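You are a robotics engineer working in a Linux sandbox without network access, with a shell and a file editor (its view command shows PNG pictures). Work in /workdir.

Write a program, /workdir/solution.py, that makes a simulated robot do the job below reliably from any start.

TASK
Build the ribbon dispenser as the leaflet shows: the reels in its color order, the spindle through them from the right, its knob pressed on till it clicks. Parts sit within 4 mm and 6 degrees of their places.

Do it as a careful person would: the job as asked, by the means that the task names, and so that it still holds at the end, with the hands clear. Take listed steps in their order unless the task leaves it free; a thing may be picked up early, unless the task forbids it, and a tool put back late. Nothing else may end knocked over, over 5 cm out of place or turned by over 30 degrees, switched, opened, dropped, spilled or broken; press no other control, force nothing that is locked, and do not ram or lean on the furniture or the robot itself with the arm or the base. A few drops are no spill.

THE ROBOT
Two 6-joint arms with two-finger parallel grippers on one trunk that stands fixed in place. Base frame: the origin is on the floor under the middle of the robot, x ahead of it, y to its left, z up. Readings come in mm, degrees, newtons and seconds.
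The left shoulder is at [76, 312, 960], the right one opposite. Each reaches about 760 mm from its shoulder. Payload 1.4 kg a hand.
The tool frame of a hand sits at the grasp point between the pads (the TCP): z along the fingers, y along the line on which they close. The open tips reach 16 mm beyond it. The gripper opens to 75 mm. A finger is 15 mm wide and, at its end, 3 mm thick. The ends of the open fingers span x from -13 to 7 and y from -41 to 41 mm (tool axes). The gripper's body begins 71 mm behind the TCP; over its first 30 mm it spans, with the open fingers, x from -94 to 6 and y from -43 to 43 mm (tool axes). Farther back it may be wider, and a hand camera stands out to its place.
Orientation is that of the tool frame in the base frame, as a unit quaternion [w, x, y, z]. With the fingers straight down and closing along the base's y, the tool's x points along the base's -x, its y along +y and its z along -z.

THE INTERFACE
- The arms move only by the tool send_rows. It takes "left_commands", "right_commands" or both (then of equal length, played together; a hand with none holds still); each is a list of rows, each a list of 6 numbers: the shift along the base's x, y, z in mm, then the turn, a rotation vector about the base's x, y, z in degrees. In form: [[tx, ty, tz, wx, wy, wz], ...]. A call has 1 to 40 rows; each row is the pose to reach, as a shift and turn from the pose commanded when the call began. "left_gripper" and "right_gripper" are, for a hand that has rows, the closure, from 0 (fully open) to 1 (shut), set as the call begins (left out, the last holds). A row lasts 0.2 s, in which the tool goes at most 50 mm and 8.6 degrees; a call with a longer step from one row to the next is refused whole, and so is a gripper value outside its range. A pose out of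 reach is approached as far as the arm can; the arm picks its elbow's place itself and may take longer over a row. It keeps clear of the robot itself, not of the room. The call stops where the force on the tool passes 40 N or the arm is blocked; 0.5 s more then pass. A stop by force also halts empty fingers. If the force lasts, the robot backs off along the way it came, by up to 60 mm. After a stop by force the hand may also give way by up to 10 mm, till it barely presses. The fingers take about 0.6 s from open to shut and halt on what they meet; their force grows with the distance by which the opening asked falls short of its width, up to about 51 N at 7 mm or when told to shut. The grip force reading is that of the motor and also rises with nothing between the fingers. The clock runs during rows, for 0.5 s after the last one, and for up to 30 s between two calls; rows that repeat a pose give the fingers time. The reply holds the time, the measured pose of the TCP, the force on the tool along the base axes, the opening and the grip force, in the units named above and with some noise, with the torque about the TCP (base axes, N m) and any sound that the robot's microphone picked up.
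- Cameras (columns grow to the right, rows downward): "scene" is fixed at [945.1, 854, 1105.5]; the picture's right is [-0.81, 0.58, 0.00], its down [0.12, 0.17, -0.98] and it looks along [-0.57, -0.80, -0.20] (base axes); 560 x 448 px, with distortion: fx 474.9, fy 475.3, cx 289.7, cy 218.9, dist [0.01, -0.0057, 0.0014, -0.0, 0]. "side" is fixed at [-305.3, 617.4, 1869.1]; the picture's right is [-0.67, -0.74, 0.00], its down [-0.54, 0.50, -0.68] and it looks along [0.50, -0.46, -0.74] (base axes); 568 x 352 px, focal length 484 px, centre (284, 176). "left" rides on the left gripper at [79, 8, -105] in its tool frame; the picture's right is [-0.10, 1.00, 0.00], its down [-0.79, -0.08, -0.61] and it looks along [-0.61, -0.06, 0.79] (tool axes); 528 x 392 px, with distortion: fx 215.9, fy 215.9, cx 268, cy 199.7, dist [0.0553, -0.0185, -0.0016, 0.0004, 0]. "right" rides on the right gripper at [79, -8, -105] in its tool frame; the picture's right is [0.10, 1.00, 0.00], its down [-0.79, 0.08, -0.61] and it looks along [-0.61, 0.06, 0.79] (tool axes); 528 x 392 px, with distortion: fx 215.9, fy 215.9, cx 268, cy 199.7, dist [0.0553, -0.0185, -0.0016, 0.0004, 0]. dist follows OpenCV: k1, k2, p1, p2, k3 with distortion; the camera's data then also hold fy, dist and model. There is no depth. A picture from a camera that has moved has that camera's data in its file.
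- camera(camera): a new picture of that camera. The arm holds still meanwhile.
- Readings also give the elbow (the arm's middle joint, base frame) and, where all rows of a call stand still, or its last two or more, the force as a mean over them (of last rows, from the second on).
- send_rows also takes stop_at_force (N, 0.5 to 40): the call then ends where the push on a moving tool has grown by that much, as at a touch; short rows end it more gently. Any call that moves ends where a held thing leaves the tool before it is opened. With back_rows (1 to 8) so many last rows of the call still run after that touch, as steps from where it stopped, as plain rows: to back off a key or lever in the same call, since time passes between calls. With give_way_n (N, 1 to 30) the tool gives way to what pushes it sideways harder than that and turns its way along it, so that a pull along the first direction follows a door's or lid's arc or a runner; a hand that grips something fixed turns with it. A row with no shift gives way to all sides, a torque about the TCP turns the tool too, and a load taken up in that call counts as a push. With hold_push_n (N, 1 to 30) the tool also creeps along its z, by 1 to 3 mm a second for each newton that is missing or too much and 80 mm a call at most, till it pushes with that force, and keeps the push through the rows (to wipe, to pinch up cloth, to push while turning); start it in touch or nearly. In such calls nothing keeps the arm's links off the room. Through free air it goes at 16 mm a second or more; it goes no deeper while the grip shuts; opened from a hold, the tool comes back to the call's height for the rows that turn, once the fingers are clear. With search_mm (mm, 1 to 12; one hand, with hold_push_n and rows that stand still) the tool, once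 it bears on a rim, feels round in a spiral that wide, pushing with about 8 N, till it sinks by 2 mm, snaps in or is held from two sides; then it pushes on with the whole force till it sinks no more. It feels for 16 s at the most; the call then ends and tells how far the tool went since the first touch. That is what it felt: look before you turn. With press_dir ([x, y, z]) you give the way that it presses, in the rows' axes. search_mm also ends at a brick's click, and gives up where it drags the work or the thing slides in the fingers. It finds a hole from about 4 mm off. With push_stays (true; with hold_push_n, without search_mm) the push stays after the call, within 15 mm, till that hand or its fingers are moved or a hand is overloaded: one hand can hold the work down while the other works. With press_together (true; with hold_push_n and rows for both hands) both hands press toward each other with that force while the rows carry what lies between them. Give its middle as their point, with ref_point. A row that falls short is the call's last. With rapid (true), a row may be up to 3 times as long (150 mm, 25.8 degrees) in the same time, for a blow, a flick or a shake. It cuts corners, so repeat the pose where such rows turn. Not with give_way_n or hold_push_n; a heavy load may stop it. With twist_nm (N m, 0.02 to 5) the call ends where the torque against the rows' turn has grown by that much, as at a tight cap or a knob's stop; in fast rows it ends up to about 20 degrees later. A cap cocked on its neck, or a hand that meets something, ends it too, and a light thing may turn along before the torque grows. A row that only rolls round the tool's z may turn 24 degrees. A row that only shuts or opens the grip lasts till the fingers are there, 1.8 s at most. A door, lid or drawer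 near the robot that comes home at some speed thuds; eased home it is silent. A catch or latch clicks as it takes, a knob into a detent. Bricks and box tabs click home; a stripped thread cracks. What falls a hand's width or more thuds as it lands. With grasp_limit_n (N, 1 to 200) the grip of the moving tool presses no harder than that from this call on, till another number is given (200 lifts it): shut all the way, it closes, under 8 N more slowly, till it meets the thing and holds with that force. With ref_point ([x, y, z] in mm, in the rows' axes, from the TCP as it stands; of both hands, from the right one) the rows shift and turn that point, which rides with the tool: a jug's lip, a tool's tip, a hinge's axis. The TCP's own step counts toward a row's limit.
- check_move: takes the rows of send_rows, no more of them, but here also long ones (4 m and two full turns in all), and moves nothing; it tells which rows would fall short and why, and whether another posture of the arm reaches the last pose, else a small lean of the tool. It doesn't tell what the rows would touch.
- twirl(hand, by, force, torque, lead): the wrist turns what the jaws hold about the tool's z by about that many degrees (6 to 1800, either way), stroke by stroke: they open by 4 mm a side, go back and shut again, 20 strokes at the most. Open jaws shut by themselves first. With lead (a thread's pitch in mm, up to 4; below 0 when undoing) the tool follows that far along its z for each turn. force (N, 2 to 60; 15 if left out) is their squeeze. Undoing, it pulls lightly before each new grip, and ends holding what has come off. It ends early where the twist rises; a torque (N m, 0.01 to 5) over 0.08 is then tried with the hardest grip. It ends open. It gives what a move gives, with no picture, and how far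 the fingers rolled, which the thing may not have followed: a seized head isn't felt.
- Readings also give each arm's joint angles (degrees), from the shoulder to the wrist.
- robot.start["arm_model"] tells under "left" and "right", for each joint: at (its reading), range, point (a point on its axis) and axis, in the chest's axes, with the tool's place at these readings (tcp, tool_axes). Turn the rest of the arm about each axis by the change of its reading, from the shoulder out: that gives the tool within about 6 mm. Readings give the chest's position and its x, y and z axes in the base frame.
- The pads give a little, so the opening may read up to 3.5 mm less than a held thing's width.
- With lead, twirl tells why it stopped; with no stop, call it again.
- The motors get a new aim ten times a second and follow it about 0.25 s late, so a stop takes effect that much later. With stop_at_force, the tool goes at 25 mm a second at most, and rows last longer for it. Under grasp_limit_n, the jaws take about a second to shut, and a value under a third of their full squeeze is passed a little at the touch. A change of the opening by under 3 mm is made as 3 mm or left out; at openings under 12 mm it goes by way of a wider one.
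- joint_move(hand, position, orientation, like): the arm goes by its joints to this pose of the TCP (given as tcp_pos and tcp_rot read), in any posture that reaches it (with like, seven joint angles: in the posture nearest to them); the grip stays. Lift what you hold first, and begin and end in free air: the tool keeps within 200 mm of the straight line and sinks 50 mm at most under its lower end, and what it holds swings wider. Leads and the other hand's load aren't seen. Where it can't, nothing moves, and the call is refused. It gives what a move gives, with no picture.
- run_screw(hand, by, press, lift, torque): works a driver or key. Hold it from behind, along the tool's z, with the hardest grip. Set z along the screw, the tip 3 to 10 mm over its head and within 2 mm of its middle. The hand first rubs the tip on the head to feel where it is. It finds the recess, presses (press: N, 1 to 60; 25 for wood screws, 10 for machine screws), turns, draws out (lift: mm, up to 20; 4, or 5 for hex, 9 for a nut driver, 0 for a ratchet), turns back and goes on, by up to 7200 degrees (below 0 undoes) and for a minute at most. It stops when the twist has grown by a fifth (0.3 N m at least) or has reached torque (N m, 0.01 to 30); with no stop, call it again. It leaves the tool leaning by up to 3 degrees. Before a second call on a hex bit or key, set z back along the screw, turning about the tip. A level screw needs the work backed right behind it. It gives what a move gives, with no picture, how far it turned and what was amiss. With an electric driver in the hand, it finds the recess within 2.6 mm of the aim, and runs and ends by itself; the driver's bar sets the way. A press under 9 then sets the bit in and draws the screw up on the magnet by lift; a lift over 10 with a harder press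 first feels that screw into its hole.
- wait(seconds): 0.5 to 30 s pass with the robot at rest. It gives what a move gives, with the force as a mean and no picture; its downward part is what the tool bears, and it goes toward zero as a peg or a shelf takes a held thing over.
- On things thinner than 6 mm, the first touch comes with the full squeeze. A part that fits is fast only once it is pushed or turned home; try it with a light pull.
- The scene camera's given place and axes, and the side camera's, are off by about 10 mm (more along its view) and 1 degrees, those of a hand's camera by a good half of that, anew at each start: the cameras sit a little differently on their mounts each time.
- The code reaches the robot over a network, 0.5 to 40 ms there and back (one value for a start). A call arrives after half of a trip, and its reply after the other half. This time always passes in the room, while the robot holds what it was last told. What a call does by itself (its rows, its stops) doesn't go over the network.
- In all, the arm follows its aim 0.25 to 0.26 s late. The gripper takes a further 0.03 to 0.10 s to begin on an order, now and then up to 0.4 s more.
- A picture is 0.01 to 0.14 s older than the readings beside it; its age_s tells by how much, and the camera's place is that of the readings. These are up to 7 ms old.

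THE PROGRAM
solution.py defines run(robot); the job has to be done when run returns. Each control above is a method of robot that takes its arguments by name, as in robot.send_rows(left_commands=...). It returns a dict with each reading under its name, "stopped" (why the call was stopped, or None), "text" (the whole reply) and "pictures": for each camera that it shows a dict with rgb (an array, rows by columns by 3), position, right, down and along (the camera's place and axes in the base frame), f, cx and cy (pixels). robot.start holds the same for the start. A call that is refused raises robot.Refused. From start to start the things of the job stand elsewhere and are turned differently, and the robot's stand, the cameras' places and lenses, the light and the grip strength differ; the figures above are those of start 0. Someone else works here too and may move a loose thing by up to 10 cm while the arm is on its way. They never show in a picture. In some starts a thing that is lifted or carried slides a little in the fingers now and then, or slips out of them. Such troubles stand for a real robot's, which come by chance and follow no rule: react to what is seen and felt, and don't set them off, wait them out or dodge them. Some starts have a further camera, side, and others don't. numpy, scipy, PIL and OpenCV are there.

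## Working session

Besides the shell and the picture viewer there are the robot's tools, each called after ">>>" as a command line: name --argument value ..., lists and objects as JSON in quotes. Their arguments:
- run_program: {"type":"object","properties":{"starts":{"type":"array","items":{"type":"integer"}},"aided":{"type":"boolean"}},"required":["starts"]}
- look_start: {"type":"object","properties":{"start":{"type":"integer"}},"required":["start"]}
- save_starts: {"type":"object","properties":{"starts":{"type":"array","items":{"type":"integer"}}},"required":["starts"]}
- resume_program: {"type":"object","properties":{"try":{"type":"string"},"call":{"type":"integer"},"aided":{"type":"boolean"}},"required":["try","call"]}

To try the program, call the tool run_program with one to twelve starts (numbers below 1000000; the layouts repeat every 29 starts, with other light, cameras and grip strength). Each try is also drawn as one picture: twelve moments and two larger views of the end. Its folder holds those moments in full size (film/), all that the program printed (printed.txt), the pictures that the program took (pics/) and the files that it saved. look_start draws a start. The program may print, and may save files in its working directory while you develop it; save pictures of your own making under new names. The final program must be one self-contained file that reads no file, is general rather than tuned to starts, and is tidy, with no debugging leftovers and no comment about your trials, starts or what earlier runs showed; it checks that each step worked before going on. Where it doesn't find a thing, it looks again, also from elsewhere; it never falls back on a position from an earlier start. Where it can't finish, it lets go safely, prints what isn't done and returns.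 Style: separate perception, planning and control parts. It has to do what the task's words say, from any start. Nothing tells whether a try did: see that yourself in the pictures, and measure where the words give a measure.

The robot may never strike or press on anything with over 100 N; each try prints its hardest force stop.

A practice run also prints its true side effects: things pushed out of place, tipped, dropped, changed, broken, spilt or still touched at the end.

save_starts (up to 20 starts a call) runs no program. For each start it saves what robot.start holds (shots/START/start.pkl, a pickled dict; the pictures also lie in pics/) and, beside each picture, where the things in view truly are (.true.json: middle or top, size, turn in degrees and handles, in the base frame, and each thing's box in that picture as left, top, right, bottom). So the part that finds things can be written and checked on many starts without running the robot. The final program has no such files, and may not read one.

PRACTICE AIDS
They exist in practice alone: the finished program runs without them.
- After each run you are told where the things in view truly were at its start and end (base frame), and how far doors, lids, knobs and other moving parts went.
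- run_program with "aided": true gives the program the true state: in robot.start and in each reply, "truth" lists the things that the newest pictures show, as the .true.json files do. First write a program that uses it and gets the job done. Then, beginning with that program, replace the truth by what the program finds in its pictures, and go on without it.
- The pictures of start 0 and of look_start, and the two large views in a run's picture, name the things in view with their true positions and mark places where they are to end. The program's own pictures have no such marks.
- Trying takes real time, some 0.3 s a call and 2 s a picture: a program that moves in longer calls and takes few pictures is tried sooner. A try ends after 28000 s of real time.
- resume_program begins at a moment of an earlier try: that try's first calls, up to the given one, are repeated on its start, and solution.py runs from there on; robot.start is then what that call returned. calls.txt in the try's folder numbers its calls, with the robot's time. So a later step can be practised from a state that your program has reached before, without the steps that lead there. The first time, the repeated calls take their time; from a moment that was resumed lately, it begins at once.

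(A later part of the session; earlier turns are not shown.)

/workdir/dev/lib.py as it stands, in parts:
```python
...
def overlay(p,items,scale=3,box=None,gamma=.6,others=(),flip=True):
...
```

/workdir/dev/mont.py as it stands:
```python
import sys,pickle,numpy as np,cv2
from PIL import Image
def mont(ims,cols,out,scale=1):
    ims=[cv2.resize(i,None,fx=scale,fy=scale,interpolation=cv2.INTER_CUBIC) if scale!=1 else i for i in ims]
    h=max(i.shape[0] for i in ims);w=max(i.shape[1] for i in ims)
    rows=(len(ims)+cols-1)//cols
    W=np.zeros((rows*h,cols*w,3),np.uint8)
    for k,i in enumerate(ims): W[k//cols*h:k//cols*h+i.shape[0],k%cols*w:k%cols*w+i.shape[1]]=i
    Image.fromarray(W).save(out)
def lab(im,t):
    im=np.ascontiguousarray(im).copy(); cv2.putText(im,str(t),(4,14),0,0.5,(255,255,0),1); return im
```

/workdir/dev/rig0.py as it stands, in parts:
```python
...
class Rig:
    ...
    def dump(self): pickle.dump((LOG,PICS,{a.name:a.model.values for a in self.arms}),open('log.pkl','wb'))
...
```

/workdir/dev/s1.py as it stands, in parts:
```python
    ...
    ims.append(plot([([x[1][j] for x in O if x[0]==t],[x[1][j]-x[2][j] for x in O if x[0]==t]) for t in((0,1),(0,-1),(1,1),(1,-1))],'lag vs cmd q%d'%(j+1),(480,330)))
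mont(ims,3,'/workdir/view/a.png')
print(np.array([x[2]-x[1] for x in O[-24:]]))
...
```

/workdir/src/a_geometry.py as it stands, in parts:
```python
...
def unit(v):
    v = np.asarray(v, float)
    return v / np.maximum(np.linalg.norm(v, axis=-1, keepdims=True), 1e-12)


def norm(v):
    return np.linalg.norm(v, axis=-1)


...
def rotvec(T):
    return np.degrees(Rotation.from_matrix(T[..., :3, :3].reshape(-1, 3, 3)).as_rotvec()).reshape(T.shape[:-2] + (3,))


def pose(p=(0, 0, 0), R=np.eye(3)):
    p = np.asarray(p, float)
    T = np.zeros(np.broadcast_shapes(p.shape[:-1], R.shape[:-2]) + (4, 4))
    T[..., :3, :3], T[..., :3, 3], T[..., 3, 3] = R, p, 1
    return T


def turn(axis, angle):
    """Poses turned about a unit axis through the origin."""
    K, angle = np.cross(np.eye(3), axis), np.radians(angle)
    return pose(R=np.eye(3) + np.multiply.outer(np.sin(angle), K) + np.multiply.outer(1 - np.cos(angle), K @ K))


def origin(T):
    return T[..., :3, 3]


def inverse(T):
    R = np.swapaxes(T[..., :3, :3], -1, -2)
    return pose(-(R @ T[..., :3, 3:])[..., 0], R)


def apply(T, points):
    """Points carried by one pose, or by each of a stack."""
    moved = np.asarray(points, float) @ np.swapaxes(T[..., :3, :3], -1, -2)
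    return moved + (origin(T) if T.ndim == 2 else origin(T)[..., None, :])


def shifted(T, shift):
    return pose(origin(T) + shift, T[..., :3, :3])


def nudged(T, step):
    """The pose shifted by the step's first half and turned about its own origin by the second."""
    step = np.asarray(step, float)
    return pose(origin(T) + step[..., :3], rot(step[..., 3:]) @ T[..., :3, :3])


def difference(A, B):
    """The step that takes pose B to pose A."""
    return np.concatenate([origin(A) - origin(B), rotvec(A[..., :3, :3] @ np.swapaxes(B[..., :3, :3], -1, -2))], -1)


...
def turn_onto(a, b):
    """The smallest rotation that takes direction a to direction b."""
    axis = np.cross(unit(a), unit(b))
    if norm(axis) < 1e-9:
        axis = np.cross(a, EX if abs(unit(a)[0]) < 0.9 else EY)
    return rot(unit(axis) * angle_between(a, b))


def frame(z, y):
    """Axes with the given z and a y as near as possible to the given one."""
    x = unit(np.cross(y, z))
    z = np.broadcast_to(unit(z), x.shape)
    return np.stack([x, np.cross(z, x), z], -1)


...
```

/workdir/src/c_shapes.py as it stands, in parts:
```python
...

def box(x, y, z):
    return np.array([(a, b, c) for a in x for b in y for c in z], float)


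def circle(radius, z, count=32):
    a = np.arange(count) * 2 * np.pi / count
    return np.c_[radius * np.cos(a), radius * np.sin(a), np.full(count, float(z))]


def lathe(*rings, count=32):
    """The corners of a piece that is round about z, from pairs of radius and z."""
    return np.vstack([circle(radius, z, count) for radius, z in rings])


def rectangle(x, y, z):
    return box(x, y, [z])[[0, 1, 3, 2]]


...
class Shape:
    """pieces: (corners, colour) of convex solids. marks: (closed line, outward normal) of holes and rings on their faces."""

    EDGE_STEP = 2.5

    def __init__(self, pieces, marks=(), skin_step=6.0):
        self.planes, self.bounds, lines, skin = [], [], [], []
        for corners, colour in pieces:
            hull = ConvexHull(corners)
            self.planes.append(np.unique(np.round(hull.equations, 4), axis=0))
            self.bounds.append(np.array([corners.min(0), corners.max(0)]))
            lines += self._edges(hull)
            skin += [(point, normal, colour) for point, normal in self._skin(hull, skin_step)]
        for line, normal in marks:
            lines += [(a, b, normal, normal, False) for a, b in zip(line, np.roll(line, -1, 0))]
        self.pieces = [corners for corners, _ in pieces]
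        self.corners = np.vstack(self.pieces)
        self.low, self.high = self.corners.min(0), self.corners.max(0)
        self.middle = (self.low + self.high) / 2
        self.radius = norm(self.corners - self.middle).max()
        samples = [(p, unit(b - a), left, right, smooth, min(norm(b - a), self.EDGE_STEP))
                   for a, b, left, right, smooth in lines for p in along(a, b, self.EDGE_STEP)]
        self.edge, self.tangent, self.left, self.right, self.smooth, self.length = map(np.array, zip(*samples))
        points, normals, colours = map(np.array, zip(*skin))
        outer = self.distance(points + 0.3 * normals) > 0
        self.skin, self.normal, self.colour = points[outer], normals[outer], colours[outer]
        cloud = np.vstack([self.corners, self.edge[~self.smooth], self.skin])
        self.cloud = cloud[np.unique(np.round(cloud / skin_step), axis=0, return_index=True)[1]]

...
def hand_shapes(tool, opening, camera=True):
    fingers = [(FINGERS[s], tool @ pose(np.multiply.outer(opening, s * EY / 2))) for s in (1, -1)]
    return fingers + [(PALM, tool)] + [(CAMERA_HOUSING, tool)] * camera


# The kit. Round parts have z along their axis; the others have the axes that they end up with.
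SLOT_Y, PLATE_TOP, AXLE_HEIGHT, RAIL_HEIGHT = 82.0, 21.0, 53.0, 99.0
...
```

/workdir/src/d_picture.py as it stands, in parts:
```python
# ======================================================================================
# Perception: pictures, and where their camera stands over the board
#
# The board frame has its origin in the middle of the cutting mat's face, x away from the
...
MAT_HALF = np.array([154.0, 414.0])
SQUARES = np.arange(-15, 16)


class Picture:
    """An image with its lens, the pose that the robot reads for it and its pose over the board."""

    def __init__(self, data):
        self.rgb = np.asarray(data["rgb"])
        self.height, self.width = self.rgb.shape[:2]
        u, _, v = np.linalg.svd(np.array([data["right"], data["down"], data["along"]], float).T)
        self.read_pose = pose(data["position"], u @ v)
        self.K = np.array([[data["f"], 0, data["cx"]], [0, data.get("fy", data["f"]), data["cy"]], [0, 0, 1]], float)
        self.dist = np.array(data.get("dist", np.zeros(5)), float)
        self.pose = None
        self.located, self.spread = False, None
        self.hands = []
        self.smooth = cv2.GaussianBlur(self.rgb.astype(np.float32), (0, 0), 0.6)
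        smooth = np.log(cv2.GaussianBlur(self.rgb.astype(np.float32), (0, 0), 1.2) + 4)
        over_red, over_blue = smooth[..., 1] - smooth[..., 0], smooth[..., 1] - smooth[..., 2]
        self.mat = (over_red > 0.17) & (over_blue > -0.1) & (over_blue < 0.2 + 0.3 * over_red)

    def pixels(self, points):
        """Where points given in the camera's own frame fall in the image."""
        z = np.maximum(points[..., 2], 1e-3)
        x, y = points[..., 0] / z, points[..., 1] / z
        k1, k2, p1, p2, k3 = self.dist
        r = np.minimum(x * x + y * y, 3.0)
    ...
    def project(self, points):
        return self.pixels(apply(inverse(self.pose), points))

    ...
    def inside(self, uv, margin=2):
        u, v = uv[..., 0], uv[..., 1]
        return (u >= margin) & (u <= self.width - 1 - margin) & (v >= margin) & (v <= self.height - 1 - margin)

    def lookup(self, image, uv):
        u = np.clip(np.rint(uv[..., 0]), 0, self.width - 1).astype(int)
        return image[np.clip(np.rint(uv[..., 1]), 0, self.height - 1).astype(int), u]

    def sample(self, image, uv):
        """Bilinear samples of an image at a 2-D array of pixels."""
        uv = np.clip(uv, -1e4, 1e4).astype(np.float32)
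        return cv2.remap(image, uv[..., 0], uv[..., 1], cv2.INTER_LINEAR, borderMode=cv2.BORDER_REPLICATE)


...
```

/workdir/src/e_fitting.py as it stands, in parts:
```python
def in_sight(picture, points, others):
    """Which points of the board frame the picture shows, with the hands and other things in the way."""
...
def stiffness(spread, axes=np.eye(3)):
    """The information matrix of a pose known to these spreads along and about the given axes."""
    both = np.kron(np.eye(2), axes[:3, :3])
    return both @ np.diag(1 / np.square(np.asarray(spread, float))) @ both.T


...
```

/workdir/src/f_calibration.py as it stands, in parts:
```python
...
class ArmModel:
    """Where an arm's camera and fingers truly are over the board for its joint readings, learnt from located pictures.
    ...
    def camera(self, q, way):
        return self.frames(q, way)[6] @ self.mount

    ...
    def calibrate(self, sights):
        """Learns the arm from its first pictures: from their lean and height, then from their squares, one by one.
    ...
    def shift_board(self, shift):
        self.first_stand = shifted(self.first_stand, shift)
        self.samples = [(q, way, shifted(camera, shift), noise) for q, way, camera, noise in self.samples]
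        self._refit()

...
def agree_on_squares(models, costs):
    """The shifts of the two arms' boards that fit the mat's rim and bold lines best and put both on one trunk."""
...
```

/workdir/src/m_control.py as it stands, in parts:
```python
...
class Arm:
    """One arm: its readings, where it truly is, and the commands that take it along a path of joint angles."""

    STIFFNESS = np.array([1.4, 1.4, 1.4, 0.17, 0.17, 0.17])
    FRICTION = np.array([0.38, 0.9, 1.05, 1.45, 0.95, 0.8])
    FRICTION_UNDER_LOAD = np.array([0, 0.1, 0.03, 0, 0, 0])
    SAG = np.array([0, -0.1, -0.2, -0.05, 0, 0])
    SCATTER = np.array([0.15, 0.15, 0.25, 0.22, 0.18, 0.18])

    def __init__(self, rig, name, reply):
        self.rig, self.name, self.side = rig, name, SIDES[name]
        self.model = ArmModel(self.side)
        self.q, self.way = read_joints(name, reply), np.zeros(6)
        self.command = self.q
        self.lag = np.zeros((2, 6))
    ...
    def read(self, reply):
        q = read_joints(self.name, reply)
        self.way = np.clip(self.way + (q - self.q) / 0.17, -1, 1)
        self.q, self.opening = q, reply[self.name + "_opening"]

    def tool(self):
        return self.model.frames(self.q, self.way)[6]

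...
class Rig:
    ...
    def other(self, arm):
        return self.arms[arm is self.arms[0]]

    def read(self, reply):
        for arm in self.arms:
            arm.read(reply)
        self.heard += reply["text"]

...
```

```bash
cd /workdir; cat > dev/cal2.py <<'E'
from lib import *
import json
def truth(start):
    T={}
    for f in glob.glob(f'/workdir/shots/{start%29}/pics/*.true.json'):
        for t in json.load(open(f))['things']: T[(t['name'],tuple(t['centre']))]=t
    return list(T.values())
def load(folder,verbose=False):
    D,_=pickle.load(open(folder+'/survey.pkl','rb'))
    M={n:ArmModel(s) for n,s in SIDES.items()}; S={n:[Sight(d['q'],d['way'],Picture(d['data'])) for d in D if d['name']==n] for n in M}
    t0=time.time(); costs=[M[n].calibrate(S[n]) for n in M]; sh=agree_on_squares(list(M.values()),costs)
    for n,s,c in zip(M,sh,costs):
        M[n].shift_board(s)
        for x in S[n]:
            x.picture.pose=shifted(x.picture.pose,s) if x.picture.located else M[n].camera(x.q,x.way)
            x.picture.hands=hand_shapes(x.picture.pose@inverse(M[n].mount),75,False)
        res=np.array([difference(x.picture.pose,M[n].camera(x.q,x.way)) for x in S[n]])
        if verbose: print(n,sum(x.picture.located for x in S[n]),'chest',apply(M[n].stand,[0,0,960]),'own',SQUARES[c.argmin(1)]*20-s[:2],'margin',np.diff(np.sort(c,1)[:,:2]).ravel(),'res',abs(res).max(0),'minshare %.2f'%min(x.picture.grid_fit[1] for x in S[n]))
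    if verbose: print('   time %.1f'%(time.time()-t0))
    return M,S
if __name__=='__main__':
    for f in sorted(glob.glob('/workdir/runs/014_*')):
        s=int(f.split('start')[1]); b=[t for t in truth(s) if t['name']=='dispenser base'][0]; print(s,'expected',40-b['centre'][0],-b['centre'][1],b['yaw']+90)
        M,S=load(f,True); pickle.dump(({n:(M[n].first_stand,M[n].values) for n in M},[(n,x.q,x.picture.pose,x.picture.located) for n in M for x in S[n]]),open(f+'/cal.pkl','wb'))
    print(M['left'].values,M['right'].values)
E
cd dev; python cal2.py
```

```text
0 expected -515.0 37.0 -1.0
left 9 chest [-506.5    34.86  206.88] own [0. 0.] margin [158.39   7.97] res [0.49 0.43 0.69 0.06 0.18 0.09] minshare 0.93
right 9 chest [-513.33   28.45  203.77] own [0. 0.] margin [133.59   8.54] res [0.26 0.57 0.71 0.07 0.14 0.14] minshare 0.84
   time 1.5
13 expected -565.0 40.0 0.0
left 9 chest [-570.49   41.34  207.68] own [0. 0.] margin [133.14   8.28] res [0.52 0.65 0.75 0.18 0.13 0.1 ] minshare 0.93
right 9 chest [-557.38   42.87  201.66] own [0. 0.] margin [115.82  26.54] res [0.4  0.35 0.74 0.03 0.07 0.1 ] minshare 0.92
   time 1.0
15 expected -465.0 40.0 0.0
left 9 chest [-469.45   39.87  206.16] own [0. 0.] margin [192.1    9.91] res [0.33 0.61 0.45 0.11 0.06 0.16] minshare 0.96
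right 9 chest [-452.18   38.86  203.96] own [0. 0.] margin [184.77  10.84] res [0.25 0.29 0.46 0.13 0.05 0.09] minshare 0.95
   time 0.8
23 expected -415.0 40.0 0.0
left 9 chest [-409.5    43.55  204.14] own [0. 0.] margin [130.82   9.64] res [0.34 0.68 0.55 0.12 0.09 0.13] minshare 0.95
right 9 chest [-421.12   40.81  203.41] own [0. 0.] margin [145.82  15.88] res [0.27 0.55 0.48 0.11 0.1  0.11] minshare 0.91
   time 1.2
24 expected -565.0 140.0 0.0
left 9 chest [-555.28  144.92  210.89] own [0. 0.] margin [90.88  2.53] res [0.69 0.95 0.69 0.1  0.1  0.13] minshare 0.92
right 9 chest [-567.26  144.89  208.64] own [0. 0.] margin [121.49  56.19] res [0.18 0.32 0.43 0.04 0.08 0.1 ] minshare 0.94
   time 1.3
3 expected -410.0 -60.0 1.0
left 9 chest [-423.99  -56.7   209.78] own [0. 0.] margin [130.76  31.56] res [0.42 0.71 0.46 0.09 0.06 0.16] minshare 0.96
right 9 chest [-417.23  -53.16  208.32] own [  0. 100.] margin [109.2    0.17] res [0.34 0.52 0.62 0.09 0.1  0.09] minshare 0.83
   time 1.0
8 expected -570.0 91.0 0.0
left 9 chest [-570.82   95.63  208.5 ] own [0. 0.] margin [94.64  6.97] res [0.24 0.78 0.72 0.08 0.06 0.13] minshare 0.94
right 9 chest [-560.82   96.46  203.01] own [0. 0.] margin [82.62 33.79] res [0.39 0.38 0.43 0.04 0.08 0.06] minshare 0.91
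   time 1.0
9 expected -515.0 140.0 0.0
left 9 chest [-504.86  142.01  206.4 ] own [0. 0.] margin [153.3    1.51] res [0.43 0.54 0.72 0.15 0.12 0.08] minshare 0.93
right 9 chest [-517.36  143.86  209.17] own [0. 0.] margin [147.01  49.38] res [0.22 0.36 0.28 0.06 0.09 0.09] minshare 0.87
   time 1.2
[[ 7.07  0.02  1.5  -0.1  -0.66 -0.18]
 [ 0.68 -0.29  2.66  0.    0.57 -0.24]
 [ 0.08 -0.57 -0.34  2.45  0.89  4.19]
 [-0.    0.08  0.14  0.14  0.33 -0.  ]
 [-0.13 -0.02  0.03  0.03 -0.05 -0.  ]] [[-2.92  6.09  7.7   0.   -1.07  0.25]
 [ 0.49 -3.03 -1.93  0.16  0.58  0.1 ]
 [ 0.11  0.49 -0.28 -0.64  1.78 -2.14]
 [-0.    0.03  0.16 -0.02  0.15  0.  ]
 [-0.14 -0.02 -0.01 -0.02 -0.08 -0.01]]
```

```bash
cd /workdir; cat > dev/tru.py <<'E'
from cal2 import *
def board_of(T):
    b=[t for t in T if t['name']=='dispenser base'][0]
    B=shifted(turn(EZ,b['yaw']+90),[*b['centre'][:2],749])@pose([-40,0,0]); return B
def true_poses(start):
    T=truth(start); Bi=inverse(board_of(T)); out={}
    P=lambda t:apply(Bi,t['centre']); yaw0=rotvec(Bi)[2]
    by=lambda n:sorted([t for t in T if t['name']==n],key=lambda t:-t['centre'][1])
    out['base']=pose([40,0,0])
    for k,t in enumerate(by('end post')): out['post%d'%(1-k)]=pose([*P(t)[:2],48])
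    r=by('ribbon reel'); L=sorted(r[:3],key=lambda t:-t['centre'][1]); y=L[0]; rest=sorted(L[1:],key=lambda t:t['centre'][0])
    for n,t in zip(('yellow','pink','green','red','blue'),[y]+rest+r[3:]): out[n]=pose(P(t))
    t=by('spindle knob')[0]; out['knob']=pose(P(t))
    if t['tilt']==90: out['knob']=shifted(turn(EZ,t['yaw']+yaw0)@turn(EX,90),P(t))
    out['spindle']=shifted(ACROSS,[-105.5,-99.3,16])
    t=by('top rail')[0]; out['rail']=shifted(turn(EZ,t['yaw']+yaw0+90),P(t))
    return out
SH=dict(base=BASE,post0=POST,post1=POST,knob=KNOB,spindle=SPINDLE,rail=RAIL,**REELS)
E
cat > dev/col.py <<'E'
from tru import *
rows={}; ims=[]
for f in sorted(glob.glob('/workdir/runs/014_*')):
    s=int(f.split('start')[1]); M,S=load(f); P=true_poses(s); line=''
    for n in S:
        pics=[x.picture for x in S[n]]
        lg=[np.log(cv2.GaussianBlur(p.rgb.astype(np.float32),(0,0),.8)+6) for p in pics]
        mat=np.median(np.vstack([l[p.mat][::20] for l,p in zip(lg,pics)]),0); line+=str(np.exp(mat)-6)
        def add(k,T,pts,nor,me):
            for p,l in zip(pics,lg):
                X=apply(T,pts); ok=(unit(origin(p.pose)-X)*(nor@T[:3,:3].T)).sum(1)>.4
                ok&=in_sight(p,X,[(SH[o],P[o]) for o in P if o!=me]); ok&=norm(X-origin(p.pose))<420
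                if ok.any():
                    c=p.lookup(l,p.project(X[ok]))-mat; rows.setdefault(k,{}).setdefault((s,n),[]).append(np.c_[c[:,0]-c[:,1],c[:,2]-c[:,1],c.mean(1)])
        for c in REELS: add(c,P[c],circle(19,11),np.tile(EZ,(32,1)),c); add(c+'side',P[c],circle(27,0),circle(1,0),c); add('white',P[c],circle(11,11),np.tile(EZ,(32,1)),c)
        add('wood',P['base'],BASE.skin*[.97,.97,1],BASE.normal,'base'); add('knob',P['knob'],KNOB.skin*.7,KNOB.normal,'knob'); add('rail',P['rail'],RAIL.skin*[.5,.5,0],RAIL.normal,'rail')
        add('rod',P['spindle'],np.outer(np.arange(60,130,3),EZ),np.tile(-EY,(24,1)),'spindle')
        g=np.array([(x,y,0) for x in range(-140,141,20) for y in range(-400,401,20)])+[10,10,0.]; add('mat',np.eye(4),g,np.tile(EZ,(len(g),1)),'')
        g=np.array([(x,y,-9) for x in range(-140,141,20) for y in (-450,-470,450)]+[(180,y,-9) for y in range(-200,400,20)])+[0,0,0.]; add('table',np.eye(4),g,np.tile(EZ,(len(g),1)),'')
    print(s,line)
for k,v in rows.items():
    a=np.vstack([np.vstack(x) for x in v.values()]); med=np.array([np.median(np.vstack(x),0) for x in v.values() if len(np.vstack(x))>25])
    print('%-10s'%k,len(a),'p10',np.percentile(a,10,0),'p50',np.median(a,0),'p90',np.percentile(a,90,0),'| medians',med.min(0),med.max(0))
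K=[k for k in rows]; S=[np.vstack([np.vstack(x) for x in rows[k].values()]) for k in K]
def sc(ix,iy,xr,yr):
    im=np.full((700,700,3),255,np.uint8); C=dict(red=(220,0,0),yellow=(220,200,0),blue=(0,0,220),pink=(255,120,200),green=(0,220,0),white=(180,180,180),wood=(200,130,50),knob=(90,40,10),rail=(255,160,0),rod=(0,160,200),mat=(0,90,60),table=(90,90,90))
    for k,a in zip(K,S):
        a=a[np.random.permutation(len(a))[:600]]
        for r in a: cv2.circle(im,(int((r[ix]-xr[0])/(xr[1]-xr[0])*700),int(700-(r[iy]-yr[0])/(yr[1]-yr[0])*700)),1,C[k.replace('side','')],-1)
    for t in np.arange(-2,3,.5):
        cv2.putText(im,str(t),(int((t-xr[0])/(xr[1]-xr[0])*700),695),0,.4,(0,0,0)); cv2.putText(im,str(t),(0,int(700-(t-yr[0])/(yr[1]-yr[0])*700)),0,.4,(0,0,0))
    return im
mont([sc(0,1,(-.7,2.3),(-1.5,1.3)),sc(0,2,(-.7,2.3),(-1.5,1.5))],2,'/workdir/view/a.png')
E
cd dev; python col.py
```

```text
0 [ 92.03 134.69 111.87][ 80.39 121.7  104.1 ]
13 [ 84.01 128.68 105.44][ 84.18 124.9  100.35]
15 [ 72.26 106.04  88.36][ 69.83 101.95  84.98]
23 [64.79 91.82 69.55][62.05 91.47 74.42]
24 [59.97 88.22 68.81][59.19 89.55 69.86]
3 [56.88 85.12 72.46][61.37 90.65 78.58]
8 [70.24 97.1  75.52][59.47 88.85 70.95]
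9 [ 76.38 113.22  98.2 ][ 71.78 107.26  91.92]
yellow     1430 p10 [ 0.45 -0.85  0.2 ] p50 [ 0.57 -0.77  0.51] p90 [ 0.6  -0.59  0.58] | medians [ 0.47 -0.84  0.41] [ 0.6  -0.62  0.54]
yellowside 188 p10 [ 0.47 -1.01 -0.76] p50 [ 0.54 -0.84 -0.48] p90 [ 0.6  -0.58 -0.21] | medians [ 0.48 -1.   -0.72] [ 0.58 -0.81 -0.33]
white      7251 p10 [0.33 0.04 0.56] p50 [0.4  0.11 0.84] p90 [0.49 0.18 1.  ] | medians [0.37 0.07 0.7 ] [0.48 0.17 1.  ]
pink       1455 p10 [0.6  0.29 0.68] p50 [0.74 0.32 0.77] p90 [0.79 0.33 0.86] | medians [0.57 0.29 0.69] [0.8  0.33 0.87]
pinkside   315 p10 [ 0.65  0.19 -0.57] p50 [ 0.75  0.26 -0.36] p90 [ 0.81  0.3  -0.03] | medians [ 0.72  0.26 -0.41] [ 0.78  0.28 -0.29]
green      1741 p10 [-0.23 -0.29  0.07] p50 [-0.18 -0.26  0.27] p90 [-0.07 -0.2   0.36] | medians [-0.21 -0.29  0.03] [-0.08 -0.2   0.33]
greenside  413 p10 [-0.42 -0.39 -1.09] p50 [-0.3  -0.33 -0.95] p90 [-0.12 -0.27 -0.73] | medians [-0.41 -0.38 -1.04] [-0.24 -0.29 -0.8 ]
wood       36824 p10 [ 0.52 -0.45 -0.67] p50 [ 0.63 -0.24  0.12] p90 [ 0.78 -0.14  0.6 ] | medians [ 0.59 -0.3  -0.29] [ 0.66 -0.21  0.36]
rod        1146 p10 [0.35 0.12 0.11] p50 [0.37 0.15 0.36] p90 [0.39 0.17 0.79] | medians [0.36 0.12 0.15] [0.39 0.17 0.66]
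mat        18015 p10 [-0.06 -0.03 -0.32] p50 [ 0.   -0.   -0.01] p90 [0.09 0.02 0.11] | medians [-0.02 -0.01 -0.04] [0.02 0.   0.01]
table      1034 p10 [0.39 0.08 0.36] p50 [0.42 0.09 0.7 ] p90 [0.43 0.11 0.87] | medians [0.39 0.07 0.37] [0.44 0.12 0.84]
red        1753 p10 [ 1.14  0.14 -0.05] p50 [1.32 0.16 0.19] p90 [1.4  0.18 0.3 ] | medians [1.21 0.14 0.13] [1.37 0.17 0.27]
redside    390 p10 [ 0.75 -0.04 -1.35] p50 [ 1.05  0.03 -1.01] p90 [ 1.29  0.09 -0.7 ] | medians [ 0.85 -0.02 -1.35] [ 1.16  0.04 -0.85]
blue       895 p10 [-0.08  0.49 -0.44] p50 [-0.01  0.58  0.2 ] p90 [0.11 0.61 0.4 ] | medians [-0.06  0.53 -0.29] [0.07 0.61 0.4 ]
blueside   197 p10 [-0.23  0.43 -1.05] p50 [-0.12  0.56 -0.76] p90 [ 0.09  0.6  -0.45] | medians [-0.12  0.51 -0.79] [-0.02  0.56 -0.59]
knob       1325 p10 [ 0.51 -0.17 -1.25] p50 [ 0.61 -0.04 -0.34] p90 [ 0.66  0.03 -0.02] | medians [ 0.52 -0.07 -0.45] [ 0.64  0.03 -0.1 ]
rail       5612 p10 [ 0.54 -0.3   0.23] p50 [ 0.6  -0.24  0.5 ] p90 [ 0.65 -0.11  0.66] | medians [ 0.56 -0.29  0.4 ] [ 0.64 -0.12  0.63]
```

View /workdir/view/a.png

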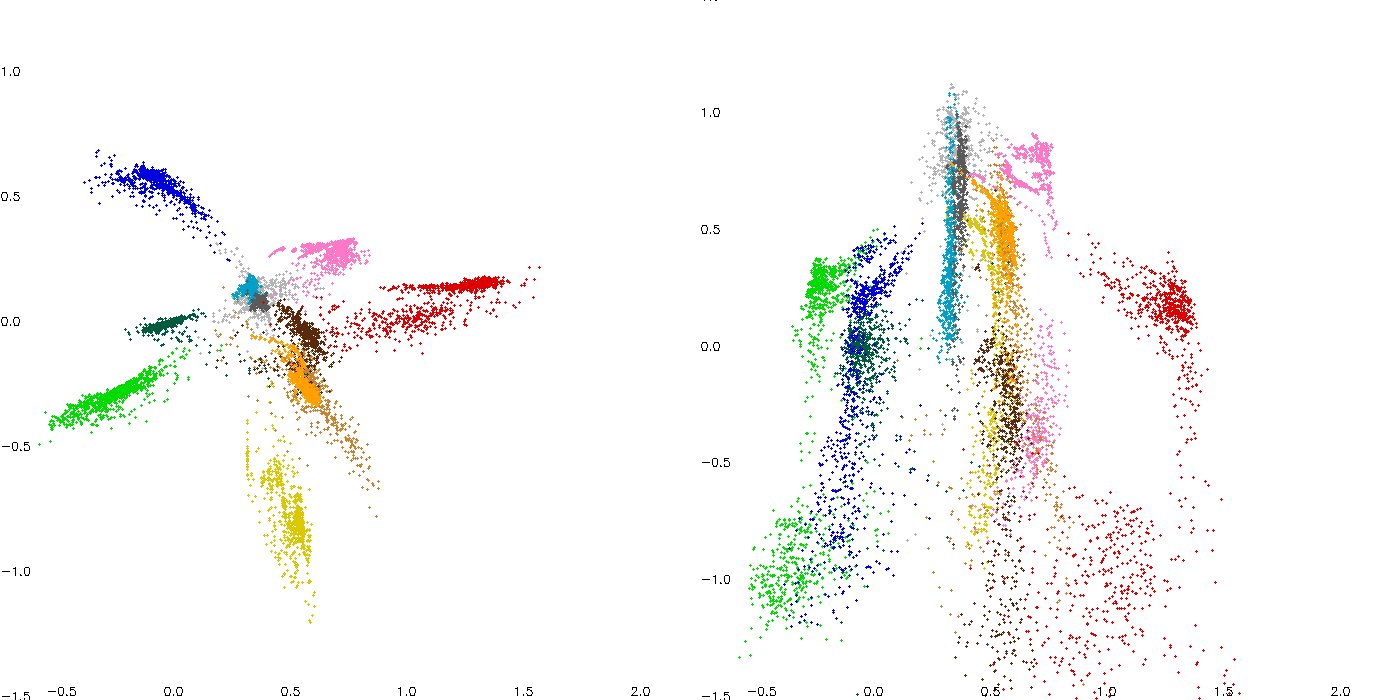

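```bash
cd /workdir; python - <<'E'
p='src/m_control.py'; s=open(p).read()
s=s.replace("FRICTION = np.array([0.38, 0.9, 1.05, 1.45, 0.95, 0.8])","FRICTION = np.array([0.48, 0.5, 1.0, 1.42, 1.08, 0.9])").replace("[0, 0.1, 0.03, 0, 0, 0]","[0, 0.135, 0.03, 0, 0, 0]").replace("SAG = np.array([0, -0.1, -0.2, -0.05, 0, 0])","SAG = np.array([0, -0.15, -0.15, 0, 0, 0])")
open(p,'w').write(s)
p='src/c_shapes.py'; s=open(p).read()
s=s[:s.index("# The kit.")].rstrip()+"\n"
s=s.replace("def __init__(self, pieces, marks=(), skin_step=6.0):","def __init__(self, pieces, marks=(), skin_step=6.0, paint=None):")
s=s.replace('''marks: (closed line, outward normal) of holes and rings on their faces."""''','''marks: (closed line, outward normal) of holes and rings on their faces.

    paint gives the colours of points of the skin where a piece has more than one.
    """''')
s=s.replace('''points[outer], normals[outer], colours[outer]
''','''points[outer], normals[outer], colours[outer]
        self.colour = np.array([COLOURS.index(colour) for colour in (paint(self.skin) if paint else self.colour)])
''')
s=s.replace('''

def box(x, y, z):''','''
COLOURS = ("mat", "grey", "wood", "brown", "red", "yellow", "blue", "pink", "green")


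def box(x, y, z):''',1).replace('"hand"','"grey"')
s=s.replace("# ======================================================================================\n\nCOLOURS","# ======================================================================================\n\nCOLOURS")
open(p,'w').write(s)
p='src/d_picture.py'; s=open(p).read()
s=s.replace('''SQUARES = np.arange(-15, 16)
''','''SQUARES = np.arange(-15, 16)

# Logarithms of red and of blue over green, less those of the mat, which takes out the light's and the camera's cast.
HUES = (("mat", 0, 0), ("grey", 0.39, 0.11), ("wood", 0.6, -0.24), ("wood", 0.78, -0.48), ("brown", 0.61, -0.04),
        ("red", 1.3, 0.15), ("red", 1.05, 0.03), ("yellow", 0.55, -0.8), ("yellow", 0.45, -0.62), ("blue", -0.03, 0.56),
        ("pink", 0.72, 0.3), ("green", -0.16, -0.25), ("green", -0.33, -0.34))
USUAL_MAT_HUE = (-0.37, -0.18)

# How well a thing of one colour (row) explains a pixel of another (column).
AFFINITY = 2 * np.eye(len(COLOURS)) - 1
AFFINITY[COLOURS.index("wood"), COLOURS.index("brown")] = 0.6
AFFINITY[COLOURS.index("brown"), COLOURS.index("wood")] = 0.0
''')
s=s.replace('''(over_blue < 0.2 + 0.3 * over_red)
''','''(over_blue < 0.2 + 0.3 * over_red)
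        smooth = np.log(cv2.GaussianBlur(self.rgb.astype(np.float32), (0, 0), 0.8) + 6)
        hue = smooth[..., ::2] - smooth[..., 1:2]
        hue -= np.median(hue[self.mat], 0) if self.mat.sum() > 5000 else USUAL_MAT_HUE
        nearest = np.argmin([(hue[..., 0] - red) ** 2 + (hue[..., 1] - blue) ** 2 for _, red, blue in HUES], 0)
        self.colours = np.array([COLOURS.index(name) for name, _, _ in HUES], np.uint8)[nearest]
''')
s=s.replace('''    def sample(self, image, uv):''','''    def covered(self, things):
        """Which pixels show one of these things, or nearly so."""
        mask = np.zeros((self.height, self.width), np.uint8)
        for shape, T in things:
            for corners in shape.pieces:
                local = apply(inverse(self.pose) @ T, corners)
                local = local[(local[:, 2] > 10) & (norm(local[:, :2]) < 3 * local[:, 2])]
                if len(local) > 2:
                    cv2.fillConvexPoly(mask, cv2.convexHull(np.rint(self.pixels(local)).astype(np.int32)), 1)
        return cv2.dilate(mask, np.ones((3, 3), np.uint8)) > 0

    def sample(self, image, uv):''')
open(p,'w').write(s)
E
cat > src/c_tkit.py <<'E'
# ======================================================================================
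# The kit, as the leaflet shows it. Round parts have z along their axis; the others have
# the axes that they end up with. Seats are given in the frame of the dispenser's base.
# ======================================================================================

SLOT_Y, PLATE_TOP, AXLE_HEIGHT, RAIL_HEIGHT, POCKET_PITCH = 82.0, 21.0, 53.0, 99.0, 28.0
HEAD_Y, KNOB_Y = -99.0, 99.0
REELS_FROM_LEFT = ("red", "yellow", "blue", "pink", "green")
ACROSS = turn(EX, -90)


def reel_shape(colour):
    def paint(points):
        radius = norm(points[:, :2])
        return np.where((abs(points[:, 2]) < 9) | (abs(radius - 19) < 5), colour, "grey")

    rings = [(circle(radius, 11 * s), s * EZ) for s in (1, -1) for radius in (8, 14, 24)]
    return Shape([(lathe((28, -11), (28, 11), count=48), colour)], rings, paint=paint)


BASE = Shape([(box([-40, 40], [-105, 105], [0, PLATE_TOP]), "wood"), (box([-31.5, 31.5], [-71.5, 71.5], [PLATE_TOP, 42]), "wood")],
             [(rectangle([-15.5, 15.5], [y - 6, y + 6], PLATE_TOP), EZ) for y in (SLOT_Y, -SLOT_Y)], skin_step=10)
POST = Shape([(np.vstack([box([-26, 26], [-6, 6], [-32, 22]), box([-17, 17], [-6, 6], [40])]), "wood"),
              (box([-15, 15], [-5.5, 5.5], [-48, -32]), "wood"), (lathe((4, 40), (4, 48), (2.5, 52), count=16), "wood")],
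             [(apply(ACROSS, circle(4.5, 6, 16)), EY), (apply(ACROSS, circle(6, -6, 16)), -EY)])
RAIL = Shape([(box([-15, 15], [-100, 100], [-6, 6]), "wood")],
             [(circle(4.5, 6 * s, 16) + y * EY, s * EZ) for s in (1, -1) for y in (SLOT_Y, -SLOT_Y)])
KNOB = Shape([(lathe((12, -10), (12, 10)), "brown")], skin_step=4)
SPINDLE = Shape([(lathe((12, -10), (12, 10)), "brown"), (lathe((4, 10), (4, 192), (2.5, 198.5), count=16), "grey")], skin_step=4)


def blocks(corners, places, colour="wood"):
    return Shape([(corners + [x, y, 0], colour) for x, y in places], skin_step=20)


# What is fixed to the board: the holders of the posts, and the rests of the spindle and of the rail.
FIXTURES = [blocks(box([-24, 24], [-11, 11], [0, 16]), [(90, 200), (90, 280)]),
            blocks(box([-13, 13], [-6, 6], [0, 14]), [(-105.5, 40), (-105.5, -60)]),
            blocks(box([-16, 16], [-4, 4], [0, 8]), [(108, -235), (108, -335)])]
TABLE_TOP = -9.0

# A grasp is a pose of the tool in the part's frame. flat tells whether the pads lie on flat faces.
Grasp = namedtuple("Grasp", "tool width flat cost")


def pinches(centres, closing, first, angles, depths, width, flat):
    """Grasps that close along one axis and come from several angles round it.

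    centres are pairs of a point and its cost; depths are pairs of how far the fingertips pass that point and its cost.
    """
    grasps = []
    for (centre, far), angle, (depth, shallow), sign in itertools.product(centres, angles, depths, (1, -1)):
        axes = frame(apply(turn(closing, angle), first), sign * closing)
        grasps.append(Grasp(pose(centre - axes @ [0, 0, 16 - depth], axes), width, flat, far + shallow))
    return grasps


class Kind:
    """What one sort of part is like.

    symmetries: its turns that change nothing. rests: the poses in which it lies or stands on a level top.
    way_in: the direction, in the base's frame, in which it goes home; entry: how far short of home it can first be caught;
    tips: its points that have to find their way; aim: by how many mm and degrees they may miss.
    """

    def __init__(self, shape, colour, symmetries, rests, grasps=(), squeeze=200, way_in=-EZ, entry=0, lead=25, tips=(), aim=None):
        self.shape, self.colour, self.symmetries, self.squeeze = shape, COLOURS.index(colour), symmetries, squeeze
        self.rests = np.array([shifted(T, -EZ * apply(T, shape.corners)[:, 2].min()) for T in rests])
        self.grasps, self.way_in, self.entry, self.lead = list(grasps), way_in, entry, lead
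        self.tips, self.aim = np.array(tips, float), aim
        self.round = len(symmetries) > 4

    def nearest(self, T, other):
        """Of the poses that look like T, the one turned least from the other."""
        if self.round:
            axes = np.array([T[:3, :3] @ flip[:3, 2] for flip in self.symmetries])
            axis = axes[np.argmax(axes @ other[:3, 2])]
            return pose(origin(T), turn_onto(other[:3, 2], axis) @ other[:3, :3])
        alike = T @ self.symmetries
        return alike[np.argmin(norm(difference(alike, other)[:, 3:]))]


UPRIGHT, ROUND = np.eye(4), turn(EZ, np.arange(0, 360, 15.0))
FULL_CIRCLE = np.arange(-180, 180, 15.0)

BASE_KIND = Kind(BASE, "wood", turn(EZ, np.array([0, 180.0])), [UPRIGHT])
POST_KIND = Kind(
    POST, "wood", UPRIGHT[None], [UPRIGHT, turn(EX, 90), turn(EX, -90)],
    pinches([(18 * EZ, 0)], EY, -EZ, np.arange(-90, 91, 10), [(18, 0)], 12, True)
    + pinches([(5 * EZ, 0.5)], EX, -EZ, FULL_CIRCLE, [(12, 0), (2.5, 1)], 52, True),
    entry=16, tips=[(-13, 0, -48), (13, 0, -48)], aim=((0.8, 0.7, 2), (1.5, 1.5, 2)))
REEL_KINDS = {colour: Kind(
    reel_shape(colour), colour, np.concatenate([ROUND, ROUND @ turn(EX, 180)]), [UPRIGHT, turn(EX, 90)],
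    pinches([(0 * EZ, 0.3)], EY, -EZ, (0, 15, 30, 45, 55, 90), [(7, 0)], 56, False)
    + pinches([(21 * EX, 0)], EZ, -EX, [0], [(6, 0)], 22, True)[:1],
    squeeze=22, entry=19, lead=45, tips=[(0, 0, 0)], aim=((2, 0.8, 2.5), (1.5, 20, 1.5))) for colour in REELS_FROM_LEFT}
SPINDLE_KIND = Kind(
    SPINDLE, "brown", ROUND, [turn(EX, 92.4)],
    pinches([(-2 * EZ, 0)], EY, EZ, np.arange(0, 121, 15), [(8, 0)], 24, False)
    + pinches([(70 * EZ, 1)], EY, EX, (-30, 0, 30), [(5, 0)], 8, False),
    way_in=EY, entry=187, lead=18, tips=[(0, 0, 198.5)], aim=((1.2, 3, 1.2), (0.7, 20, 0.7)))
KNOB_KIND = Kind(
    KNOB, "brown", ROUND, [UPRIGHT, turn(EX, 90), turn(EX, 180)],
    pinches([(0 * EZ, 0)], EY, -EZ, np.arange(0, 181, 15), [(6, 0), (3, 0.6)], 24, False)
    + pinches([(0 * EZ, 0.5)], EZ, EX, [0], [(7, 0)], 20, True),
    way_in=-EY, entry=11, lead=20, tips=[(0, 0, -10)], aim=((0.6, 2, 0.6), (2, 20, 2)))
RAIL_KIND = Kind(
    RAIL, "wood", turn(EZ, np.array([0, 180.0])), [UPRIGHT],
    pinches([(y * EY, (y / 70) ** 2) for y in (0, 30, 60, 85)], EX, -EZ, np.arange(-80, 81, 10), [(4, 0), (1.5, 0.5)], 30, True)
    + pinches([(y * EY, 1 + (y / 70) ** 2) for y in (0, 45)], EZ, EX, FULL_CIRCLE, [(4, 0)], 12, True),
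    entry=12, tips=[(0, SLOT_Y, -6), (0, -SLOT_Y, -6)], aim=((0.9, 0.8, 2), (1.5, 2.5, 20)))


class Part:
    """A part of the kit: its seat, where it is over the board if that is known, and which arm holds it how."""

    def __init__(self, name, kind, seat=None):
        self.name, self.kind, self.shape, self.seat = name, kind, kind.shape, seat
        self.lies, self.seated = None, False
        self.holder = self.in_hand = self.grasp = None

    @property
    def pose(self):
        return self.holder.tool() @ self.in_hand if self.holder else self.lies


class Kit:
    """The base, and the other parts in the leaflet's order."""

    def __init__(self):
        self.base = Part("base", BASE_KIND)
        self.posts = [Part(f"{name} post", POST_KIND, pose([0, SIDES[name] * SLOT_Y, AXLE_HEIGHT])) for name in ("right", "left")]
        self.reels = [Part(f"{colour} reel", REEL_KINDS[colour], shifted(ACROSS, [0, (2 - k) * POCKET_PITCH, AXLE_HEIGHT]))
                      for k, colour in enumerate(REELS_FROM_LEFT)]
        self.spindle = Part("spindle", SPINDLE_KIND, shifted(ACROSS, [0, HEAD_Y, AXLE_HEIGHT]))
        self.knob = Part("knob", KNOB_KIND, shifted(ACROSS, [0, KNOB_Y, AXLE_HEIGHT]))
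        self.rail = Part("top rail", RAIL_KIND, pose(RAIL_HEIGHT * EZ))
        self.parts = self.posts + self.reels + [self.spindle, self.knob, self.rail]

    def home(self, part):
        return self.base.lies @ part.seat

    def things(self, *without):
        """The shapes and poses of all that is known to be there, but for some parts."""
        parts = [part for part in [self.base] + self.parts if part not in without and part.pose is not None]
        return [(part.shape, part.pose) for part in parts] + [(shape, np.eye(4)) for shape in FIXTURES]
E
cat > src/g_search.py <<'E'
def agreement(shape, T, pictures, others):
    """How well the pictures' colours agree with a shape at a pose (-1 to 1), and how much of it they show."""
    points, normals = apply(T, shape.skin - 0.8 * shape.normal), shape.normal @ T[:3, :3].T
    total = seen = 0
    for picture in pictures:
        facing = (unit(origin(picture.pose) - points) * normals).sum(1)
        rows = np.flatnonzero(facing > 0.25)
        rows = rows[in_sight(picture, points[rows] + 2.5 * normals[rows], others)]
        total += facing[rows] @ AFFINITY[shape.colour[rows], picture.lookup(picture.colours, picture.project(points[rows]))]
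        seen += facing[rows].sum()
    return total / max(seen, 1), seen / len(points)


class Search:
    """Looks for one kind of part among the pixels that no known thing explains, in whatever pose it lies."""

    FIELD = np.mgrid[-230:330:7, -560:560:7, 0:1].reshape(3, -1).T.astype(float)
    LEVELS = (-3, 8, 18, 35, 55)
    RIM = [(Shape([(box(x, y, [TABLE_TOP, 0]), "wood")], skin_step=60), np.eye(4)) for s in (1, -1) for x, y in
           [([154 * s, 160 * s], [y, y + 120]) for y in range(-420, 420, 120)] + [([x, x + 80], [414 * s, 420 * s]) for x in range(-160, 160, 80)]]

    def __init__(self, kind, pictures, known):
        self.kind, self.pictures, self.known = kind, pictures, known
        self.random = np.random.default_rng(len(pictures))
        self.free = [~picture.covered(known + picture.hands + self.RIM) for picture in pictures]
        shape = kind.shape
        main = np.flatnonzero(shape.colour == kind.colour)
        rest = np.flatnonzero(shape.colour != kind.colour)
        self.rows = np.r_[self.random.permutation(main)[:70], self.random.permutation(rest)[:50]]
        self.marked = shape.skin[main]

    def _shown(self, k, points):
        """The colours of the pixels at points of the board frame, and whether each is in the picture and free."""
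        picture = self.pictures[k]
        local = apply(inverse(picture.pose), points)
        uv = picture.pixels(local)
        free = picture.inside(uv) & (norm(local[..., :2]) < 1.7 * local[..., 2]) & picture.lookup(self.free[k], uv)
        return picture.lookup(picture.colours, uv), free & (local[..., 2] < 600)

    def seeds(self):
        """Points of space that have the part's colour in most of the pictures that show them."""
        points = np.vstack([self.FIELD + z * EZ for z in self.LEVELS])
        points = points[(points[:, 0] < 200) | (abs(points[:, 1]) > 230) & (points[:, 2] < 30)]
        hits, seen = np.zeros((2, len(points)))
        for k in range(len(self.pictures)):
            colours, free = self._shown(k, points)
            hits += free & (colours == self.kind.colour)
            seen += free
        share = hits / (seen + 0.7)
        best = np.argsort(-share)[:400]
        return points[best[share[best] > max(0.3, 0.6 * share.max())]]

    def scores(self, poses):
        shape = self.kind.shape
        points = apply(poses, (shape.skin - 0.8 * shape.normal)[self.rows])
        normals = shape.normal[self.rows] @ np.swapaxes(poses[:, :3, :3], 1, 2)
        total = np.zeros(len(poses))
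        for k, picture in enumerate(self.pictures):
            rows = np.flatnonzero(self._shown(k, origin(poses))[1] | self._shown(k, points[:, 0])[1] | self._shown(k, points[:, -1])[1])
            colours, free = self._shown(k, points[rows])
            facing = np.maximum((unit(origin(picture.pose) - points[rows]) * normals[rows]).sum(-1), 0)
            total[rows] += (facing * free * AFFINITY[shape.colour[self.rows], colours]).sum(1)
        floor = np.where((abs(points[..., :2]) < MAT_HALF + 6).all(-1), 0, TABLE_TOP)
        lowest = (points[..., 2] - floor).min(1)
        return total - abs(total) * np.clip(np.maximum(-lowest - 1, (lowest - 3) / 20) / 10, 0, 0.5)

    def guesses(self, seeds, count=2500):
        random, rests = self.random, self.kind.rests
        poses = turn(EZ, random.uniform(0, 360, count)) @ rests[random.integers(len(rests), size=count)]
        loose = random.random((count, 1)) < 0.3
        poses = nudged(poses, random.normal(size=(count, 6)) * [0, 0, 0, 15, 15, 0] * loose)
        marks = apply(poses, self.marked[random.integers(len(self.marked), size=(count, 1))])[:, 0]
        return shifted(poses, (seeds[random.integers(len(seeds), size=count)] - marks) * np.where(loose, 1, [1, 1, 0]))

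    def candidates(self):
        """A few unlike poses that explain the colours best."""
        seeds = self.seeds()
        if not len(seeds):
            return []
        poses = self.guesses(seeds)
        scores = self.scores(poses)
        poses = self._unlike(poses[np.argsort(-scores)[:400]], 24, 0.4)
        lever = 60 / self.kind.shape.radius
        for size in (7, 5, 4, 3, 2, 1.5, 1):
            steps = self.random.normal(size=(len(poses), 30, 6)) * size * [1, 1, 0.5, lever, lever, lever]
            steps *= self.random.random(steps.shape) < 0.6
            steps[:, 0] = 0
            tries = nudged(poses[:, None], steps)
            scores = self.scores(tries.reshape(-1, 4, 4)).reshape(len(poses), -1)
            poses = tries[np.arange(len(poses)), scores.argmax(1)][np.argsort(-scores.max(1))][:4 + int(4 * size)]
        return self._unlike(poses, 4, 0.3)

    def _unlike(self, poses, count, share):
        shape, kept = self.kind.shape, []
        for T in poses:
            if len(kept) < count and all(apart(self.kind, T, other) > share * min(shape.radius, 40) for other in kept):
                kept.append(T)
        return np.array(kept)

    def best(self):
        """The pose that colours and edges both bear out best, or None."""
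        found = []
        for T in self.candidates():
            pictures = nearest_pictures(self.pictures, self.kind.shape, T, self.known)
            if pictures:
                fit = fit_lying(self.kind, T, pictures, self.known)
                colours, seen = agreement(self.kind.shape, fit.pose, pictures, self.known)
                if colours > 0.3 and fit.support > 0.4 and seen > 0.1:
                    found.append(((colours + 2 * fit.support) * seen ** 0.1, fit.pose))
        return max(found, key=lambda f: f[0])[1] if found else None


def apart(kind, A, B):
    """How far the farthest corner of a part lies from where it would at the other pose."""
    corners = kind.shape.corners[::1 + len(kind.shape.corners) // 24]
    return norm(apply(kind.nearest(A, B), corners) - apply(B, corners)).max()


def nearest_pictures(pictures, shape, T, others, count=5):
    """The pictures that show a thing largest."""
    points = apply(T, shape.skin[::1 + len(shape.skin) // 20])
    worth = np.array([in_sight(p, points, others).mean() / norm(origin(p.pose) - points.mean(0)) ** 2 for p in pictures])
    return [pictures[k] for k in np.argsort(-worth)[:count] if worth[k] > 0]


def resting_near(kind, T):
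    """The pose in which a part would rest level on the mat nearest to T, or None if it leans or lies on something."""
    for rest in kind.rests:
        alike = T @ kind.symmetries
        up = (alike[:, :3, :3] @ rest[2, :3])[np.argmax(alike[:, 2, :3] @ rest[2, :3])]
        if kind.round:
            axis = T[:3, 2] * [1, 1, 0] if abs(rest[2, 2]) < 0.5 else 0 * EZ
            level = turn_onto(T[:3, 2], unit(axis) + EZ * rest[2, 2] * (1 if axis.any() else np.sign(T[2, 2] * rest[2, 2])))
        else:
            level = turn_onto(up, EZ)
        lever = min(kind.shape.radius, 60)
        if np.radians(norm(rotvec(level))) * lever < 2.5 and abs(T[2, 3] - rest[2, 3]) < 2.5:
            return pose([*T[:2, 3], rest[2, 3]], level @ T[:3, :3])
    return None


def fit_lying(kind, T, pictures, others, blurs=(3, 2, 1.2, 0.7)):
    """Fits a part that no hand holds, level on the mat if it nearly is."""
    fit = Fit(kind.shape, T, pictures, others, stiffness([5, 5, 2, 5, 5, 8]), blurs)
    level = resting_near(kind, fit.pose)
    if level is None:
        return fit
    return Fit(kind.shape, level, pictures, others, stiffness([5, 5, 0.05, 0.05, 0.05, 8]), blurs[-2:])
E
cat > dev/srch.py <<'E'
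from tru import *
fs=sorted(glob.glob('/workdir/runs/014_*'))
if len(sys.argv)>1: fs=[f for f in fs if f.split('start')[1] in sys.argv[1:]]
for f in fs:
    s=int(f.split('start')[1]); M,S=load(f); P=true_poses(s); pics=[x.picture for n in S for x in S[n]]
    kit=Kit(); t0=time.time(); out=[]
    for part in [kit.base,kit.rail]+kit.posts+kit.reels+[kit.spindle,kit.knob]:
        part.lies=Search(part.kind,pics,kit.things()).best()
        n=part.name.split()[0]; keys=['post0','post1'] if 'post' in part.name else ['rail'] if n=='top' else [n]
        if part.lies is None: out.append(n+' NONE'); continue
        d=min([difference(part.kind.nearest(part.lies,P[k]),P[k]) for k in keys],key=lambda d:norm(d[:3]))
        out.append('%s %s'%(n,' '.join('%.0f'%x for x in d)) if norm(d[:3])>1.6 or norm(d[3:])>1.5 else '.')
    print(s,'%.0fs'%(time.time()-t0),' | '.join(out))
    ims=[overlay(pics[k],kit.things(),2) for k in(2,4,5,11,13,14)]; mont(ims,2,f'/workdir/view/s{s}.png')
E
sed -i 's/^SH=dict.*/REELS={c:k.shape for c,k in REEL_KINDS.items()}\nSH=dict(base=BASE,post0=POST,post1=POST,knob=KNOB,spindle=SPINDLE,rail=RAIL,**REELS)/' dev/tru.py; cd dev; python srch.py
```

```text
0 12s . | top -2 -1 -1 0 14 0 | . | left 3 -1 -0 -0 -0 -0 | red -2 0 -0 0 -0 0 | yellow 3 1 0 -0 -0 0 | blue -2 0 -0 -0 -0 0 | pink 1 1 0 -0 -0 0 | green 2 -0 0 -0 -0 0 | spindle NONE | knob NONE
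13 12s . | top -1 1 0 -3 -22 0 | right -0 -0 -0 0 0 180 | . | . | . | . | . | . | spindle NONE | knob 259 368 28 86 132 0
15 11s . | top 0 -1 -1 -4 -0 -0 | right -0 0 -0 -0 0 180 | left -0 0 -0 0 -0 -180 | . | . | . | . | . | spindle NONE | knob 382 397 26 -14 -6 0
23 10s . | top -5 4 -1 0 3 -1 | right -0 0 -0 -0 0 180 | left 152 -302 -7 80 -19 -19 | . | yellow NONE | . | . | . | spindle NONE | knob 1 0 0 -15 87 57
24 13s . | top -2 -2 -5 1 3 0 | . | . | . | . | . | . | . | spindle 279 203 36 -36 0 -135 | knob NONE
3 9s . | top 2 -0 -0 -0 -1 0 | right -3 0 -0 0 -0 -180 | left -2 0 -0 -0 0 -0 | . | yellow -2 -1 -0 0 0 0 | blue 3 -1 0 -0 -0 0 | pink -2 -1 0 -0 -0 0 | green -2 -1 0 -0 -0 0 | spindle NONE | knob NONE
8 12s . | top -2 -1 -0 0 0 -0 | right 2 -1 -0 -0 -0 -0 | left 4 -2 7 1 16 -0 | red -2 -0 -0 0 -0 0 | yellow 2 0 -0 -0 -0 0 | blue -3 0 -0 -0 -0 0 | . | green 2 0 -0 -0 -0 0 | spindle 330 239 27 -141 -0 77 | knob NONE
9 12s . | top -10 3 -3 7 30 1 | . | . | . | . | . | . | . | spindle NONE | knob NONE
```

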